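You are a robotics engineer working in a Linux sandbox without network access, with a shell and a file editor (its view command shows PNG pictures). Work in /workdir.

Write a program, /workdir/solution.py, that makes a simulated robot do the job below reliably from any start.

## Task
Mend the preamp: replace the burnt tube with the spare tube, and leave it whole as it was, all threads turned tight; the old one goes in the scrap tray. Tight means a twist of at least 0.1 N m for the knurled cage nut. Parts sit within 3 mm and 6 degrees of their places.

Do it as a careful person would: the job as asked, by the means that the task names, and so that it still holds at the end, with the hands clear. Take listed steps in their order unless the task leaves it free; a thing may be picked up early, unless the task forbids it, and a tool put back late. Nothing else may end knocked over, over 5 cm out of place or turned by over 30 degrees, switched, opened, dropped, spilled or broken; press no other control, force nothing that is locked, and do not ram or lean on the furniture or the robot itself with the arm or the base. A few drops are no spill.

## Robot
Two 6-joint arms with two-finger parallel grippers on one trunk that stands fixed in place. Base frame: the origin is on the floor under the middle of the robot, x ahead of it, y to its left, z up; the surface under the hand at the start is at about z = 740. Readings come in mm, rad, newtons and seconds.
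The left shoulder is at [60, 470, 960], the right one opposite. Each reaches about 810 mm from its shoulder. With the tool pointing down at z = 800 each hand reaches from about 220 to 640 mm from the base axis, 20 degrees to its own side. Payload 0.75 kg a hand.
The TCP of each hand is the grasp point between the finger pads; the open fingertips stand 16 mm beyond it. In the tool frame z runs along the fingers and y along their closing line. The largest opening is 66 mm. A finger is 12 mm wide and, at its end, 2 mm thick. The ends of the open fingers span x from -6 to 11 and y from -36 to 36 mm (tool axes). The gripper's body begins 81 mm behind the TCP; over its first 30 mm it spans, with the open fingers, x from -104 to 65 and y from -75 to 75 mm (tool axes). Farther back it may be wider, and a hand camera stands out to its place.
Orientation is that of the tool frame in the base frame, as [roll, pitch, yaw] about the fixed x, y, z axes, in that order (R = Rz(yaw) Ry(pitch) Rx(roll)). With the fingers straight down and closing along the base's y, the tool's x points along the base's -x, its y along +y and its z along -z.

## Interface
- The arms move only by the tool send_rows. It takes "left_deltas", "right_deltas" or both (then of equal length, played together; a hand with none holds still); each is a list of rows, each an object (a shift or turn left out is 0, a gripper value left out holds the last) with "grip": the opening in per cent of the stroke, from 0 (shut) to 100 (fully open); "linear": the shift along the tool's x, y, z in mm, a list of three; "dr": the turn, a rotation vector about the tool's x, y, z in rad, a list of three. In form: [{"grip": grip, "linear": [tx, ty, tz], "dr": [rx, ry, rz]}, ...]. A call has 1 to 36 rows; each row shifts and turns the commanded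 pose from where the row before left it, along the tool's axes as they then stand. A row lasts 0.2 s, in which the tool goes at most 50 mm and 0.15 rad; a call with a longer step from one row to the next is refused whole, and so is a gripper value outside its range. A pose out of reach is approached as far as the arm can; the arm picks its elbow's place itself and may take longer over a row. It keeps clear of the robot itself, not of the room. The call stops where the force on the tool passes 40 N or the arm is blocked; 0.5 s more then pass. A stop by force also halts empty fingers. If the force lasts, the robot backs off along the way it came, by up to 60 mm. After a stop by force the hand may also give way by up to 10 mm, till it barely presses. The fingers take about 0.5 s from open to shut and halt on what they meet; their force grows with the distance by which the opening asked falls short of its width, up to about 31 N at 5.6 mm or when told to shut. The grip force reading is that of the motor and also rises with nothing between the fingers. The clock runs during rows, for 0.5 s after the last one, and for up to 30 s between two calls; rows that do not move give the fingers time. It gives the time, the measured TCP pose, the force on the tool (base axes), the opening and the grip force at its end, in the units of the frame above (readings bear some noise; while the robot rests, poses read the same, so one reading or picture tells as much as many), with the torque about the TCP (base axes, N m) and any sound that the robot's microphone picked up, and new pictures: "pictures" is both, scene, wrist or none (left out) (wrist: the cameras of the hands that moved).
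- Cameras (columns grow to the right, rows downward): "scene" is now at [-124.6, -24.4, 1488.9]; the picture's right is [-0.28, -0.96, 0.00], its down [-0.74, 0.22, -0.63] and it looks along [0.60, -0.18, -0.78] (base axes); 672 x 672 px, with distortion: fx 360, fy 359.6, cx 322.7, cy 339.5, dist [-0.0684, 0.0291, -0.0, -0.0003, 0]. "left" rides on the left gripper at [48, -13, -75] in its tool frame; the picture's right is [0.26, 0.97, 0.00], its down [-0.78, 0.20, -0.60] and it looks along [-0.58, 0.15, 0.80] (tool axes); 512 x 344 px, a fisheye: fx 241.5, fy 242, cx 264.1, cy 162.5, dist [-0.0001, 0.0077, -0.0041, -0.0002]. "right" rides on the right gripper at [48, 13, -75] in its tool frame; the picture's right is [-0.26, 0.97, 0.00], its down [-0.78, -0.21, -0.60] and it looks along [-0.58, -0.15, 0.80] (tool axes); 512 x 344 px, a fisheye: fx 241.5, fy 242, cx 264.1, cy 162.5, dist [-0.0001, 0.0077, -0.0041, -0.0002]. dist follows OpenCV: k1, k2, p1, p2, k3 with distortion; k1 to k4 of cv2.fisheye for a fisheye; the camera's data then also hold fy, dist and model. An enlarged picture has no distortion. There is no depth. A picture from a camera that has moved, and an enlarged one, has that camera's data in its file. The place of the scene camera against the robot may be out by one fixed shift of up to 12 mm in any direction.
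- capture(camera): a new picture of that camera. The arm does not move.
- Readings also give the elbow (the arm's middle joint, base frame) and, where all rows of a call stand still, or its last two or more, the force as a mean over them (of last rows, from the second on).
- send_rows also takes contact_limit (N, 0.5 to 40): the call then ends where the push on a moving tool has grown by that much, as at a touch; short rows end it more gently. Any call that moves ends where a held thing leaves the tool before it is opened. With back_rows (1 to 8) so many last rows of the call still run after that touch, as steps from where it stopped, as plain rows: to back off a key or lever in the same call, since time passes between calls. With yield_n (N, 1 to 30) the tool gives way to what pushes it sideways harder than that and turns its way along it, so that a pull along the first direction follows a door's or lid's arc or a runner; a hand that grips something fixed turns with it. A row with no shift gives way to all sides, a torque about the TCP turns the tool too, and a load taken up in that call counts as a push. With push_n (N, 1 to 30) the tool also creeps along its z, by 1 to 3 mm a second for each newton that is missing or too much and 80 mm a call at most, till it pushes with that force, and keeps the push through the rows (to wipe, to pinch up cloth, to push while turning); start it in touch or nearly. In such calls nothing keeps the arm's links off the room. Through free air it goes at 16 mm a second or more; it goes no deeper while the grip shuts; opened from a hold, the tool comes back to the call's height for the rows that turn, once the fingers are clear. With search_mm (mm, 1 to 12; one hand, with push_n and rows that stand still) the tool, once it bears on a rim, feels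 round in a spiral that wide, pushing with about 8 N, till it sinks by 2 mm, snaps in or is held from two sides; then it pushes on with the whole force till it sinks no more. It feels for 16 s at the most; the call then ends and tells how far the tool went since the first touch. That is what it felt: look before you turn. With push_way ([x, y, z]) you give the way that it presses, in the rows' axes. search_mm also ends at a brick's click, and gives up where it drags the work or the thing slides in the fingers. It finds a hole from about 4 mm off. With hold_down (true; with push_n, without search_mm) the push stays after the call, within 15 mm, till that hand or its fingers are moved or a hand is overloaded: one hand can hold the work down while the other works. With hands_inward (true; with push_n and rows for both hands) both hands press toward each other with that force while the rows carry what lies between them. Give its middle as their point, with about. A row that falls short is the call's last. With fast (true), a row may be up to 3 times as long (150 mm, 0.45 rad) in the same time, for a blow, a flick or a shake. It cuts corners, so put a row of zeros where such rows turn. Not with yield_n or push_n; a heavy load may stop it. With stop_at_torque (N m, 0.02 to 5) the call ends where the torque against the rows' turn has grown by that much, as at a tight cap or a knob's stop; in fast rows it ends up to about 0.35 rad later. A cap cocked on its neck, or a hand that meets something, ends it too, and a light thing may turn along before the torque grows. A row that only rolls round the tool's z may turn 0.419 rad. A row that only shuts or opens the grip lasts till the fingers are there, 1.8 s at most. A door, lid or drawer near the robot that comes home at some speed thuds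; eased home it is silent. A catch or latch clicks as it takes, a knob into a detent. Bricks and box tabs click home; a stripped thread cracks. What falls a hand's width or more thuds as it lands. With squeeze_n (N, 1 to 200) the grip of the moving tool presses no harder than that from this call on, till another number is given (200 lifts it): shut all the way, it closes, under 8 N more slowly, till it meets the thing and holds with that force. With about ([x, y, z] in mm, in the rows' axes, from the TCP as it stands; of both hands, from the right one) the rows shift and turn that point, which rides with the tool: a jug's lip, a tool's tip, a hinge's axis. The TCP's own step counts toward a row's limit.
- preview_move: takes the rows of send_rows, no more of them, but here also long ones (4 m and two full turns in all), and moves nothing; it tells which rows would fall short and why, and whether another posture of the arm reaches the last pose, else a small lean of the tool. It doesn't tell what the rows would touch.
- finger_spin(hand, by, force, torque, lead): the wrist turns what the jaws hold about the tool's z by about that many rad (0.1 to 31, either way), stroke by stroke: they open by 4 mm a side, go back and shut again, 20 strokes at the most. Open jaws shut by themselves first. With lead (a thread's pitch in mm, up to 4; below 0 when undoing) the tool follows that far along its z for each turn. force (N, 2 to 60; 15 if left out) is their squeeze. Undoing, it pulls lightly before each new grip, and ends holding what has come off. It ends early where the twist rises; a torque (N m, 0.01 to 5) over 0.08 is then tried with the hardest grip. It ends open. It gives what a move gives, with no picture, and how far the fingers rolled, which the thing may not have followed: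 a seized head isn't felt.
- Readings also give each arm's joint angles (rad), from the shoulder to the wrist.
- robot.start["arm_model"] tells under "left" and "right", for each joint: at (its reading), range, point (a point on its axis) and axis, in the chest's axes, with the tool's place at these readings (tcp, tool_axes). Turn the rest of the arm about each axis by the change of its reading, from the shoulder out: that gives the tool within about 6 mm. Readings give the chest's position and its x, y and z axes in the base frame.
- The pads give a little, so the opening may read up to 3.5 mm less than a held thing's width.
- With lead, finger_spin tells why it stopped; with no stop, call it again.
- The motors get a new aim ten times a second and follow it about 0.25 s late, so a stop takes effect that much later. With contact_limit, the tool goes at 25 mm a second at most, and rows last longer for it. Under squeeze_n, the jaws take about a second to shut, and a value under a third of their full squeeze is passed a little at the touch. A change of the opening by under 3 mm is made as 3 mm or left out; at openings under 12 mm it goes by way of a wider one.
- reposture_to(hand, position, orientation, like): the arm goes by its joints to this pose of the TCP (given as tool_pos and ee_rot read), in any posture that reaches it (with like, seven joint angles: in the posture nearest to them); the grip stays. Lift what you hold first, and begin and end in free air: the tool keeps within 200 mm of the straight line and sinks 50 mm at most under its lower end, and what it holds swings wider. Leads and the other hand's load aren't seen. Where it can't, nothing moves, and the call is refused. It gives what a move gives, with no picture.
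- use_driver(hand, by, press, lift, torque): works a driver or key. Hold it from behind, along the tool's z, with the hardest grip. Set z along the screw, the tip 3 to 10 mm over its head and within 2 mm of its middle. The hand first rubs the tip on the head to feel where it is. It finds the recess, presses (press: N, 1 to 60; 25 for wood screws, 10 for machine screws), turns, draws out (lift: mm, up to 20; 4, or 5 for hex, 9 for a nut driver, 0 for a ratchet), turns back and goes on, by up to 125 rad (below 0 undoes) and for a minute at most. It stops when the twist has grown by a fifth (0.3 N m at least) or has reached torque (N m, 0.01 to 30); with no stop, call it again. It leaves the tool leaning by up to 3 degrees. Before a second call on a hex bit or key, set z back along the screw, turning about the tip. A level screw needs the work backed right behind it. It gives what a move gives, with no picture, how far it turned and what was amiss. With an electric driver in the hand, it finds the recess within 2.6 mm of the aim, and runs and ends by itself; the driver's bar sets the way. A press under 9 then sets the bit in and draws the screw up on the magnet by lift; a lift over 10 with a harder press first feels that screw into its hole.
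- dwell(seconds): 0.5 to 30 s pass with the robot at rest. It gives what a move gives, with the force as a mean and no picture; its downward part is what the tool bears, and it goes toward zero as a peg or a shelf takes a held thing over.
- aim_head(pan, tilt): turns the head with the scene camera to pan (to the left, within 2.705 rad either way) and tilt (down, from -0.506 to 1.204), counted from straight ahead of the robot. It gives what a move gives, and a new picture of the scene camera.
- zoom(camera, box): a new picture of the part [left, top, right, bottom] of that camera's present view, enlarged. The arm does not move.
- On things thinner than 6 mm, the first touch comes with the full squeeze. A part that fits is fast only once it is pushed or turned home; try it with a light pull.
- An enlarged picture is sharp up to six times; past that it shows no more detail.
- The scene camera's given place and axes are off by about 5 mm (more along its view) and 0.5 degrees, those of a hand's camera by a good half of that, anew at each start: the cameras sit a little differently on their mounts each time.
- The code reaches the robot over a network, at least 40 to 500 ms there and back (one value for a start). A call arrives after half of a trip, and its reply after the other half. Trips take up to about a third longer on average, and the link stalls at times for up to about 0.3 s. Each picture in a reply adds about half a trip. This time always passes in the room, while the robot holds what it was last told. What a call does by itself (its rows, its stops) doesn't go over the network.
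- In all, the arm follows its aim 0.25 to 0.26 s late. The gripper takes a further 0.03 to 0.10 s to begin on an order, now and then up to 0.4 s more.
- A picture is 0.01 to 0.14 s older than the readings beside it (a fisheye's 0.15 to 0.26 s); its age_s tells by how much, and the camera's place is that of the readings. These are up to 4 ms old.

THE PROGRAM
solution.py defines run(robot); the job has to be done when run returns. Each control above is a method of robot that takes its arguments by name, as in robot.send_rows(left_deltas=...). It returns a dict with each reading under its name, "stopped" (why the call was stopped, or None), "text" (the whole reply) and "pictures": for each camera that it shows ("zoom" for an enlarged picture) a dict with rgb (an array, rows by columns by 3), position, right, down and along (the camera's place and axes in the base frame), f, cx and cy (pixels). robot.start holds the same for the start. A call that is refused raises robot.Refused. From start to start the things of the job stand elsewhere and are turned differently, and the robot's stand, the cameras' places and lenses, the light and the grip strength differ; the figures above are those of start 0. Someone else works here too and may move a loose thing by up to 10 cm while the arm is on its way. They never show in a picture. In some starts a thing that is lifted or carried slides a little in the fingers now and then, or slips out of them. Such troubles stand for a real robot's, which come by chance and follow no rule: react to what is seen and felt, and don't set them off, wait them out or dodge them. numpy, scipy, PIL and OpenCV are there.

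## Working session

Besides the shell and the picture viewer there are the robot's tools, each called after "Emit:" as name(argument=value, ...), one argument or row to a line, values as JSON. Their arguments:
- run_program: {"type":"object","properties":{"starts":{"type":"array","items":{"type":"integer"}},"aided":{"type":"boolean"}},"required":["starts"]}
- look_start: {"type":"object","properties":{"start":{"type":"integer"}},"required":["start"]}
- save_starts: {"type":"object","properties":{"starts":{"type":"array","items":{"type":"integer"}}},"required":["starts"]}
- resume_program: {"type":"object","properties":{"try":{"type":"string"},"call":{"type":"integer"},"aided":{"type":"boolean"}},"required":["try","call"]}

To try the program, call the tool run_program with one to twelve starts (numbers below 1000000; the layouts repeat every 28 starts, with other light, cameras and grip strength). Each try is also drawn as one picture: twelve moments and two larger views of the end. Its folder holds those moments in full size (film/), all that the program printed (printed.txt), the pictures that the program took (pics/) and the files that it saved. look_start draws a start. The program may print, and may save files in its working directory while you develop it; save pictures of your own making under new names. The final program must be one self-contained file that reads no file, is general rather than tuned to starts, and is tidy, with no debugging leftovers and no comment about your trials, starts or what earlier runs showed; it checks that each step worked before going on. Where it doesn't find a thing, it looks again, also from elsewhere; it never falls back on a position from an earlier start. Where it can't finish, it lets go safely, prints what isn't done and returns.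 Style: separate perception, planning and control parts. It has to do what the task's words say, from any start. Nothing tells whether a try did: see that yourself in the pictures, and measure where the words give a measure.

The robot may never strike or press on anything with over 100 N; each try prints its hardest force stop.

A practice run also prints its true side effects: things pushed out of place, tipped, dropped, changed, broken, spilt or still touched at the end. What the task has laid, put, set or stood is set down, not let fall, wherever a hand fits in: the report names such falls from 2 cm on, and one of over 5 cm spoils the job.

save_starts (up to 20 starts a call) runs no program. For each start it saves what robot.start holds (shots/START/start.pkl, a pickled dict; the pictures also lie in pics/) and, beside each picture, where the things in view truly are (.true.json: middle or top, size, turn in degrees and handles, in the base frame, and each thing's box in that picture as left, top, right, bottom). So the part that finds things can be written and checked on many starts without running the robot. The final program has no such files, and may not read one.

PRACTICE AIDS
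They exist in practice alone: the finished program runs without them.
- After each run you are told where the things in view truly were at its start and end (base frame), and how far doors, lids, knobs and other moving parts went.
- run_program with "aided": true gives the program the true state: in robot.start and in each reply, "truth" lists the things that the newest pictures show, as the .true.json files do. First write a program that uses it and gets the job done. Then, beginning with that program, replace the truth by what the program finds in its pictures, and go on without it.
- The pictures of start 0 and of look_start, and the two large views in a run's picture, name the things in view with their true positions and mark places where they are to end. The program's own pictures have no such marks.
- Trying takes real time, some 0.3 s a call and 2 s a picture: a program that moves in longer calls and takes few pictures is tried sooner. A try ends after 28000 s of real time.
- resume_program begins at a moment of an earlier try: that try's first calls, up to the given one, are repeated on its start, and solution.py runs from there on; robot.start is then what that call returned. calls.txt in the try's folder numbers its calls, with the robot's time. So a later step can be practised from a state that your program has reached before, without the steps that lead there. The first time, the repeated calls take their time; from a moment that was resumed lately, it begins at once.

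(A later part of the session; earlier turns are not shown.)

View /workdir/pics/m.png

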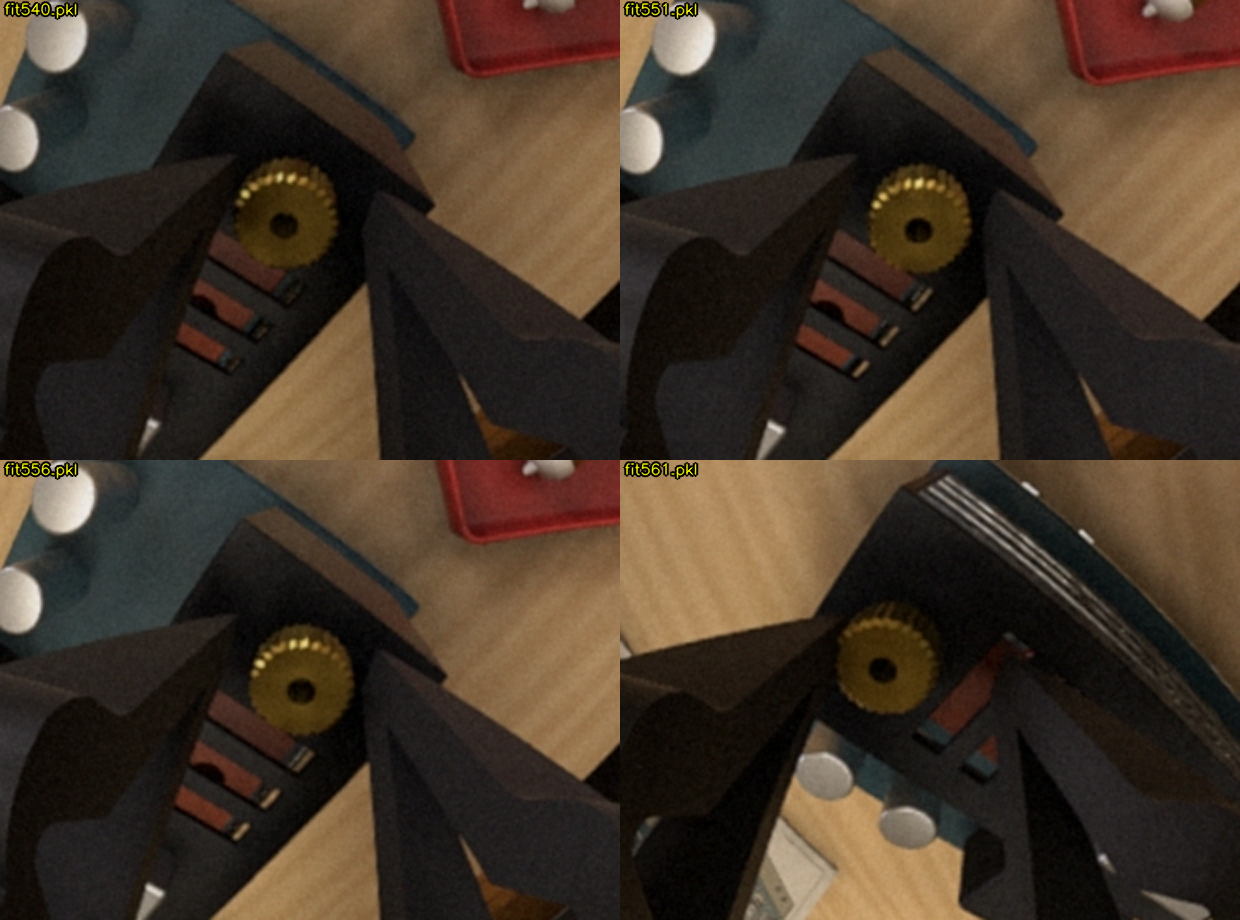

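```bash
cd /workdir; ls; wc -l src/*
```

```text
__pycache__
bundle.py
c.sh
cams1.pkl
cams2.pkl
collect.py
dev.py
devrun.py
e1.py
e2.py
ed.py
f.py
inject.py
l.sh
lib0.py
mem.log
mont.py
o.txt
pics
runs
shots
solution.py
src
src_v1
src_v2
src_v3
src_v4
src_v5
start0
t1.py
t10.py
t11.py
t12.py
t13.py
t14.py
t15.py
t16.py
t17.py
t18.py
t19.py
t2.py
t20.py
t21.py
t22.py
t23.py
t24.py
t25.py
t26.py
t27.py
t28.py
t29.py
t3.py
t30.py
t31.py
t32.py
t33.py
t34.py
t35.py
t36.py
t37.py
t38.py
t39.py
t4.py
t5.py
t6.py
t7.py
t8.py
t9.py
   117 src/a_geom.py
   387 src/ba_vision.py
   233 src/bb_parts.py
   169 src/bc_find.py
   102 src/bd_fallen.py
   160 src/c_kin.py
   292 src/cc_plan.py
   358 src/d_hand.py
   252 src/e_bench.py
   487 src/f_job.py
   138 src/g_job.py
  2695 total
```

```bash
cd /workdir; cat src/f_job.py
```

```text
# ======================================================================
# Control: the moves that the job is made of
# ======================================================================

WRIST_END, NUT_IN_HAND, AWKWARD = 2.8, np.array([0.7, 0, 11.0]), 3.5


class Worker:
    def __init__(self, robot):
        self.link = Link(robot)
        self.hands = [Hand(self.link, side) for side in ("left", "right")]
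        self.bench = Bench(self.link, self.hands)

    # ---- getting about

    @staticmethod
    def home_of(hand):
        return upright((250, 550 * hand.sign, 1080), 0)

    def at_home(self, hand):
        return norm(hand.miss(self.home_of(hand))[:3]) < 40

    def travel(self, hand, goal):
        """Takes the hand to goal round all known things, the other hand having gone out of its way."""
        for other in self.hands:
            if other is not hand and not self.at_home(other):
                self.go(other, self.home_of(other))
        self.go(hand, goal)

    def go(self, hand, goal):
        obstacles, pace = self.bench.obstacles(), 26.0 if hand.held else 40.0
        for _ in range(3):
            if hand.follow(plan_route(hand, goal, obstacles, pace)):
                return
            if self.link.reply["stopped"]:
                break
        raise Setback(f"the {hand.side} arm was stopped on its way: {self.link.reply['stopped']}")

    def withdraw(self):
        for hand in self.hands:
            if not self.at_home(hand):
                self.go(hand, self.home_of(hand))

    # ---- finding things

    def find_preamp(self):
        self.withdraw()
        for pan, tilt in ((0.25, 0.95), (0.0, 0.85), (0.4, 1.05), (-0.3, 1.0)):
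            self.link.call("aim_head", pan=pan, tilt=tilt)
            if self.bench.find_preamp():
                return
        raise Setback("the preamp was not found")

    def calibrate(self, hand):
        """Measures the hand's camera against its fingers, and the arm against the preamp."""
        bench = self.bench
        for station in mount_poses(hand, bench.free, bench.obstacles())[:4]:
            self.travel(hand, station)
            if hand.find_mount():
                break
        else:
            raise Setback(f"the {hand.side} camera does not see its fingers")
        sightings = 0
        for back, height, yaw in ((40, 270, 0), (40, 240, -60), (80, 290, -30), (60, 260, 40)):
            self.travel(hand, upright(carry(bench.preamp.frame, (-back, 60 * hand.sign, height)), yaw * DEG * hand.sign))
            sightings += bench.bearings(hand)
            if sightings == 2:
                return
        raise Setback(f"the {hand.side} camera does not see the preamp")

    def look_from_above(self, point):
        """Takes a free hand to where its camera sees round a point; gives that hand, or None."""
        station = lookout([hand for hand in self.hands if not hand.held], point, self.bench.obstacles())
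        if station:
            station[0].grip(STROKE)
            self.travel(*station)
        return station and station[0]

    def look_round(self, part, point):
        """Looks for a fallen part round a point, from one side after another; tells whether it was found."""
        bench, point = self.bench, np.r_[point[:2], TABLE + 50]
        self.withdraw()
        sightings = [bench.sighting(bench.scene_view(point + lattice((-120, 120), (-130, 130), (-50, 90), 300)), part, bench.arms())]
        for offset in ((20, 0, 0), (-80, 0, 0), (60, 80, 0), (60, -80, 0)):
            hand = self.look_from_above(point + offset)
            if hand:
                view = hand.view()
                if norm(point - bench.preamp.middle) < 250:
                    bench.bearings(hand, view)
                sightings.insert(0, bench.sighting(view, part, [hand.fingers(3)]))
                if len(sightings) > 2 and bench.find_fallen(part, sightings, point):
                    if isinstance(part, Nut):
                        sightings[0] = bench.sighting(hand.close_view(part.corners, 2.5), part, [hand.fingers(3)])
                        bench.find_fallen(part, sightings, point)
                    return True
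        return False

    def look_in_tray(self, tube):
        """Looks into the tray from one side and then another; tells whether the tube lies in it."""
        for offset in (0, -70):
            hand = self.look_from_above(self.bench.tray.middle + X * offset)
            if hand and self.bench.find_in_tray(hand, tube):
                return True
        return False

    def find_fallen(self, part):
        """Looks for a part where it fell; a nut or the bar, which may lie on its side, also where its colour shows."""
        bench, point = self.bench, part.last[:3, 3]
        if part in bench.tubes and bench.tray.known and norm(point - bench.tray.middle) < 200 and self.look_in_tray(part):
            part.fallen = False
            return
        if (part.topples or bench.over_seat(part)) and self.look_round(part, point):
            return
        if part.topples:
            self.withdraw()
            if any(self.look_round(part, hint) for hint in bench.hints(part)):
                return
        if part.known:
            part.lose()
        part.fallen = False

    def find(self, thing):
        """Makes sure of a thing's place: by the scene camera, else by the hands' cameras from several sides."""
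        bench = self.bench
        if thing.fallen:
            self.find_fallen(thing)
        bench.survey()
        if thing.place is None and not all(map(self.at_home, self.hands)):
            self.withdraw()
            bench.survey()
        near = bench.preamp.middle * Y if thing.last is None else thing.last[:3, 3]
        points = lattice((200, 560), (-260, 580), TABLE, 210)
        for point in sorted(points, key=lambda point: norm((point - near)[:2]))[:8]:
            hand = None if thing.known else self.look_from_above(point)
            if hand:
                bench.scan(hand, thing, point)
        if not thing.known:
            raise Setback(f"the {thing.name} was not found")

    def sight(self, hand, thing):
        """Looks at a thing from where the hand is, before it comes nearer."""
        bench = self.bench
        if bench.preamp in (thing, thing.bearer) and not thing.askew:
            if not bench.bearings(hand):
                raise Setback("the preamp is not where it was")
        elif not (bench.locate_askew if thing.askew else bench.locate)(hand, thing):
            thing.lose(fallen=thing.askew)
            raise Setback(f"the {thing.name} is not where it was")

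    def look(self, hand):
        """Measures the held thing against the fingers and the hand against the preamp."""
        self.bench.measure_hold(hand)
        self.sight(hand, self.bench.preamp)

    # ---- taking and putting

    def reach(self, hand, thing, grasp):
        """Brings the open fingers round a thing, looking as they come."""
        hand.grip(thing.opening)
        self.travel(hand, shifted(thing.frame @ grasp, Z * 55))
        self.sight(hand, thing)
        for _ in range(2):
            hand.glide(shifted(thing.frame @ grasp, Z * 27), pace=10)
            self.sight(hand, thing)
            hand.glide(thing.frame @ grasp, pace=5)
            if hand.miss(thing.frame @ grasp)[2] > -5.5:
                hand.settle(thing.frame @ grasp, across=0.9, height=1.2, tilt=0.02, tries=3)
                return
            thing.doubt = self.bench.preamp.doubt = 3.0
        raise Setback(f"the fingers do not get round the {thing.name}")

    def clasp(self, hand, thing):
        hand.relax(grip_row(0), squeeze_n=thing.squeeze)
        self.check_grip(hand, thing)

    @staticmethod
    def check_grip(hand, thing):
        if abs(hand.opening - thing.width) > 3.5:
            raise Setback(f"the {thing.name} is not between the fingers")

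    @staticmethod
    def comes_free(hand, forces):
        """Pulls upwards with these forces in turn; where the thing stays, the hand goes back to where it was."""
        start = hand.frame
        for force in forces:
            for _ in range(3):
                rise = hand.press(force * Z)
                if hand.position[2] > start[2, 3] + 11:
                    return True
                if rise < 1.5:
                    break
        hand.glide(start, pace=4)
        return False

    def take(self, thing, plan):
        hand, preamp = plan.hand, self.bench.preamp
        rise, plugged = thing.rise if thing.bearer else 45.0, isinstance(thing, Tube) and thing.bearer is preamp
        self.reach(hand, thing, plan.turn @ plan.grasp)
        start = clear = thing.frame @ plan.turn @ plan.grasp
        if isinstance(thing, Cage) and thing.askew:
            clear = shifted(preamp.frame @ thing.seat, Z * (thing.place - thing.seat)[2, 3]) @ plan.grasp
        self.clasp(hand, thing)
        offset = (inv(hand.frame) @ start)[:3, 3] * [1, 0, 1]
        if plugged and not self.comes_free(hand, (4, 7, 10, 14, 18)):
            raise Setback("the tube does not come out of its socket")
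        hand.held, thing.bearer, thing.place = thing, hand, pose(offset) @ inv(plan.grasp)
        thing.doubt, thing.seated, thing.askew = 3.0 if thing.askew else 1.5, False, False
        hand.glide(shifted(start, Z * 12), shifted(clear, Z * rise), pace=8)
        self.bench.measure_hold(hand)

    def parking(self, thing):
        bench = self.bench
        places = parking_places(thing, bench.free, bench.obstacles(thing, bench.trunk), bench.preamp.middle)
        return places + tilted(thing, places, thing.topples if thing.askew or thing.bearer in self.hands else ())

    def best_for(self, hand, places):
        """The best of the places for the held thing as it is held, or None."""
        return places.best(hand, inv(hand.held.place), hand.held.opening, self.bench.obstacles())[1]

    def fetch(self, thing, goals, hands):
        """Takes a thing up in a grip that suits one of the goals, by way of a handier spot on the table if need be."""
        if thing.bearer in self.hands:
            if thing.bearer in hands and self.best_for(thing.bearer, goals) is not None:
                return thing.bearer
            self.set_down(thing.bearer, self.parking(thing))
            self.find(thing)
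        obstacles = self.bench.obstacles(thing)
        plan = plan_carry(hands, thing, goals, obstacles)
        if plan is None or plan.cost > AWKWARD and thing.bearer is None:
            places = relay_places(hands, thing, self.parking(thing), goals, obstacles)
            relay = plan_carry(self.hands, thing, places, obstacles)
            if relay and (plan is None or relay.cost < 1.5 * plan.cost):
                self.take(thing, relay)
                self.set_down(relay.hand, places)
                plan = plan_carry(hands, thing, goals, obstacles)
        if plan is None:
            raise Setback(f"no hand can carry the {thing.name}")
        self.take(thing, plan)
        return plan.hand

    def release(self, hand, bearer):
        thing, hand.held = hand.held, None
        thing.hand_to(bearer)
        hand.relax(grip_row(thing.opening), {})
        hand.glide(shifted(hand.frame, 40 * (-hand.frame[:3, 2] if thing.on_edge else Z)), pace=12)

    def set_down(self, hand, places, vessel=None):
        """Sets the held thing down at the best of the places, on the table or in a vessel, and lets go once it bears."""
        thing = hand.held
        for lift in (0, 5, 11):
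            goal = self.best_for(hand, Options(shifted(places.frames, Z * lift), places.costs))
            if goal is not None:
                break
        else:
            raise Setback(f"there is no place for the {thing.name}")
        self.travel(hand, shifted(goal @ inv(thing.place), Z * 45))
        self.bench.measure_hold(hand)
        if vessel:
            place = inv(vessel.frame) @ goal
            self.sight(hand, vessel)
            goal = vessel.frame @ place
            hand.glide(shifted(goal @ inv(thing.place), Z * 35), pace=8)
        tool = goal @ inv(thing.place)
        hand.glide(shifted(tool, Z * 9), pace=8)
        hand.glide(shifted(tool, -Z * (2 + lift / 2)), pace=3, push=-Z * (thing.weight + 0.7), rest=1)
        if hand.miss(tool)[2] < -8:
            raise Setback(f"something is in the way of the {thing.name}")
        self.release(hand, vessel)
        if thing.topples and thing.frame[2, 2] < np.cos(12 * DEG):
            thing.lose(fallen=True)
        elif not vessel:
            thing.lay(thing.spot)
            thing.doubt = 3.0

    def seat(self, hand, places):
        """Lowers the held part into its seat on the preamp and presses it home."""
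        part, preamp, goal = hand.held, self.bench.preamp, self.best_for(hand, places)
        if goal is None:
            raise Setback(f"the {part.name} cannot be put in as it is held")
        place = inv(preamp.frame) @ goal

        def tool(height, aside=0 * Z):
            return shifted(preamp.frame @ place, Z * height + aside) @ inv(part.place)

        def amiss():
            return carry(part.frame, Z * part.lead) - carry(preamp.frame @ place, Z * part.lead)

        self.travel(hand, tool(part.rise))
        self.look(hand)
        if isinstance(part, Cage):
            hand.settle(tool(part.rise), across=1.0, height=3, tilt=0.012, tries=3)
        for _ in range(4):
            hand.glide(tool(part.entry + 6), pace=7)
            self.look(hand)
            hand.settle(tool(part.entry + 4), carry(part.place, Z * part.lead), across=0.5, height=2, tilt=0.008, tries=5)
            self.link.sounds, part.doubt = "", 2.0
            hand.glide(tool(part.entry - 8), pace=2.5, rest=1)
            if amiss()[2] > part.entry - 5:
                hand.feel_in()
            if amiss()[2] < part.entry - 4:
                hand.glide(tool(0, amiss() * [1, 1, 0]), pace=2.5, rest=1)
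                if self.press_home(hand, place) or self.swing_in(hand, place) and self.press_home(hand, place):
                    break
        else:
            raise Setback(f"the {part.name} does not go home")
        self.release(hand, preamp)
        part.place, preamp.doubt = place, 1.5
        self.check_seat(hand, part)

    def press_home(self, hand, place):
        """Presses the held part down; a tube is home when it snaps in, any other part when it is seen to be down."""
        part = hand.held
        for force in part.presses:
            if "snap" not in self.link.sounds:
                hand.press(-force * Z)
        hand.relax({})
        if isinstance(part, Tube):
            return "snap" in self.link.sounds
        self.look(hand)
        amiss = twist_between(self.bench.preamp.frame @ place, part.frame)
        return amiss[2] < 4 and norm(amiss[3:]) < 0.04

    def swing_in(self, hand, place):
        """Where only one end of the held part is on its post, swings the other end across its own; tells whether it was so."""
        part, seat = hand.held, self.bench.preamp.frame @ place
        holes = [(0, side * POST_Y, part.lead) for side in (-1, 1)]
        low, high = sorted(carry(part.frame, holes), key=lambda hole: hole[2])
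        if isinstance(part, Tube) or high[2] - low[2] < 0.6 * part.entry:
            return False
        start, askew = hand.frame, twist_between(seat, part.frame)[5]
        hand.glide(*(twist_pose(np.r_[0, 0, -sink, 0, 0, swing - askew], low) @ start
                     for sink, swing in ((1, 0), (2, -0.025), (3, 0.025), (4, 0))), pace=1.2, push=-2 * Z)
        hand.glide(shifted(hand.frame, Z * (seat[2, 3] - part.frame[2, 3])), pace=2.5, rest=1)
        return True

    def check_seat(self, hand, part):
        amiss = self.bench.measure_seat(hand, part)
        part.seated = amiss is None or (max(norm(amiss[:2]), amiss[2]) < 4 and norm(amiss[3:]) < 0.05)
        if not part.seated:
            part.put(twist_pose(amiss, part.middle) @ part.frame)
            part.askew = True
            raise Setback(f"the {part.name} does not sit in its place")

    # ---- the nuts

    def over_post(self, hand, nut, height, wrist, point=NUT_IN_HAND):
        """The tool with this point of it on the nut's post and its last joint at wrist, as upright as its reach allows."""
        goal = carry(self.bench.preamp.frame, (*nut.seat[:2, 3], height))
        tool = upright(goal, 0)
        for _ in range(4):
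            tool = hand.within_reach(shifted(tool, goal - carry(tool, point)))
            tool = tool @ flat(0 * Z, hand.sign * hand.model.postures(tool[None])[0, 5] - wrist)
        return shifted(tool, goal - carry(tool, point))

    def hand_for(self, nut):
        spot = carry(self.bench.preamp.frame, nut.seat[:3, 3])
        return min(self.hands, key=lambda hand: norm(spot - hand.kinematics.shoulder))

    def grip_on_post(self, hand, nut, wrist):
        return self.over_post(hand, nut, NUT_FOOT + NUT_HEIGHT / 2 + 0.45 * (nut.place[2, 3] - NUT_FOOT), wrist)

    def regrip(self, hand, nut, wrist):
        """Shuts the fingers on a nut on its post with the last joint at wrist, coming from afar or from the last stroke."""
        if norm(hand.miss(self.grip_on_post(hand, nut, wrist))[:3]) > 15:
            self.reach(hand, nut, inv(nut.frame) @ self.grip_on_post(hand, nut, wrist))
        else:
            hand.roll(wrist - hand.wrist, first=[grip_row(nut.opening)])
            self.bench.preamp.doubt = 1.5
            self.sight(hand, nut)
        hand.settle(self.grip_on_post(hand, nut, wrist), NUT_IN_HAND, across=0.8, height=1.4, tilt=0.03)
        self.clasp(hand, nut)

    @staticmethod
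    def count_turn(nut, angle):
        nut.place[2, 3] = np.clip(nut.place[2, 3] + PITCH * angle / (2 * np.pi), NUT_FOOT, NUT_FOOT + THREAD)

    def unscrew(self, nut):
        """Turns a nut off its post and lifts it clear."""
        hand, nut.seated = self.hand_for(nut), False
        for _ in range(12):
            self.regrip(hand, nut, -WRIST_END)
            start, grasp = hand.wrist, inv(nut.frame) @ hand.frame
            hand.roll(WRIST_END - start)
            self.check_grip(hand, nut)
            self.count_turn(nut, hand.wrist - start)
            if nut.place[2, 3] > NUT_FOOT + THREAD - 0.2 and self.comes_free(hand, (3, 4, 5.5)):
                break
        else:
            raise Setback(f"the {nut.name} does not come off")
        hand.held, nut.bearer, nut.place = nut, hand, inv(upright(Z * grasp[2, 3], 0))
        nut.doubt = 2.0
        hand.glide(shifted(hand.frame, Z * 25), pace=10)
        self.bench.measure_hold(hand)

    @staticmethod
    def held_true(nut):
        """Tells whether a held nut can be turned about its own axis, with the fingertips clear of the cage."""
        foot = nut.place[:3, 3]
        return 13.0 < foot[2] < 21 and abs(foot[0] - NUT_IN_HAND[0]) < 2.8 and -nut.place[2, 2] > np.cos(0.14)

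    def screw_on(self, hand):
        """Sets the held nut on its post and turns it till its thread holds against a pull."""
        nut = hand.held

        def tool(foot):
            return self.over_post(hand, nut, foot, WRIST_END, carry(nut.place, 0 * Z))

        self.travel(hand, tool(POST_TOP + 28))
        self.look(hand)
        for push in (5, 6.5, 8, 8):
            hand.glide(tool(POST_TOP + 6), pace=7)
            self.look(hand)
            if not self.held_true(nut):
                break
            hand.settle(tool(POST_TOP + 3), carry(nut.place, 0 * Z), across=0.4, height=1.5, tilt=0.02)
            hand.glide(tool(NUT_FOOT + THREAD - 2), pace=2, rest=1)
            start = hand.position
            if hand.press(-push * Z) < 3.5:
                for _ in range(3):
                    if hand.wrist > 1 - WRIST_END and norm((hand.position - start)[:2]) < 5:
                        hand.roll(-WRIST_END - hand.wrist, pace=0.25, push=-push * Z, stop_at_torque=0.2)
            if not self.comes_free(hand, (3, 4.5)):
                hand.held, nut.bearer, nut.place = None, self.bench.preamp, shifted(nut.seat, Z * (THREAD - 0.9))
                return
            hand.roll(WRIST_END - hand.wrist)
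            self.bench.preamp.doubt = 2.0
        else:
            nut.wrong_way_up = nut.tumbled
        self.set_down(hand, self.parking(nut))
        raise Setback(f"the thread of the {nut.name} does not take")

    def turn_over(self, nut):
        """Lays a nut on its side, and from there on its other face. Its faces look alike, but only one takes the thread."""
        places = turning_places(self.hands, nut, self.parking(nut), self.bench.obstacles(nut))
        self.set_down(self.fetch(nut, places, self.hands), places)
        top = nut.last[:3, 2]
        self.find(nut)
        if nut.askew:
            nut.put(nut.frame @ nut.turned(Y * np.pi * (nut.frame[:3, 2] @ top > 0)))
            places = self.parking(nut)
            self.set_down(self.fetch(nut, places, self.hands), places)
        nut.wrong_way_up = False

    def tighten(self, nut):
        """Runs a nut down in strokes; the last bit goes in small steps."""
        hand = self.hand_for(nut)
        for _ in range(12):
            self.regrip(hand, nut, WRIST_END)
            start = hand.wrist
            run = min(2 * np.pi * (nut.place[2, 3] - NUT_FOOT) / PITCH - 2.0, start + WRIST_END)
            if run > 0.3:
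                hand.roll(-run, pace=0.35, stop_at_torque=0.08)
            tight = self.wind_up(hand, nut)
            self.count_turn(nut, hand.wrist - start)
            if tight and self.stays_tight(hand, nut):
                break
        else:
            nut.place, nut.wrong_way_up = shifted(nut.seat, Z * THREAD), nut.tumbled
            raise Setback(f"the {nut.name} does not come tight")
        hand.relax(grip_row(nut.opening), {})
        hand.glide(shifted(hand.frame, Z * 40), pace=12)
        nut.place, self.bench.preamp.doubt = nut.seat.copy(), 1.5
        amiss = self.bench.measure_seat(hand, nut)
        nut.seated = amiss is None or amiss[2] < 2.2
        if not nut.seated:
            nut.place = shifted(nut.seat, Z * THREAD)
            raise Setback(f"the {nut.name} has jammed on its thread")

    def stays_tight(self, hand, nut):
        """Tells whether a fresh grip meets the twist of a tight nut again."""
        self.regrip(hand, nut, min(hand.wrist + 1.2, WRIST_END))
        twists = []
        while len(twists) < 5 and max(twists, default=0) < 0.24:
            twists.append(hand.wind(-0.15))
        return twists[-1] >= 0.24 or np.median(twists[-3:]) > 0.16

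    def wind_up(self, hand, nut):
        """Turns on in small steps to the end of the stroke; tells whether the twist has risen to that of a tight nut."""
        twists = [0.0, 0.0]
        while hand.wrist > 0.2 - WRIST_END and len(twists) < 32:
            self.check_grip(hand, nut)
            twists.append(hand.wind(-0.2))
            if min(twists[-3:]) > 0.12 or min(twists[-2:]) > 0.17:
                return True
        return False
```

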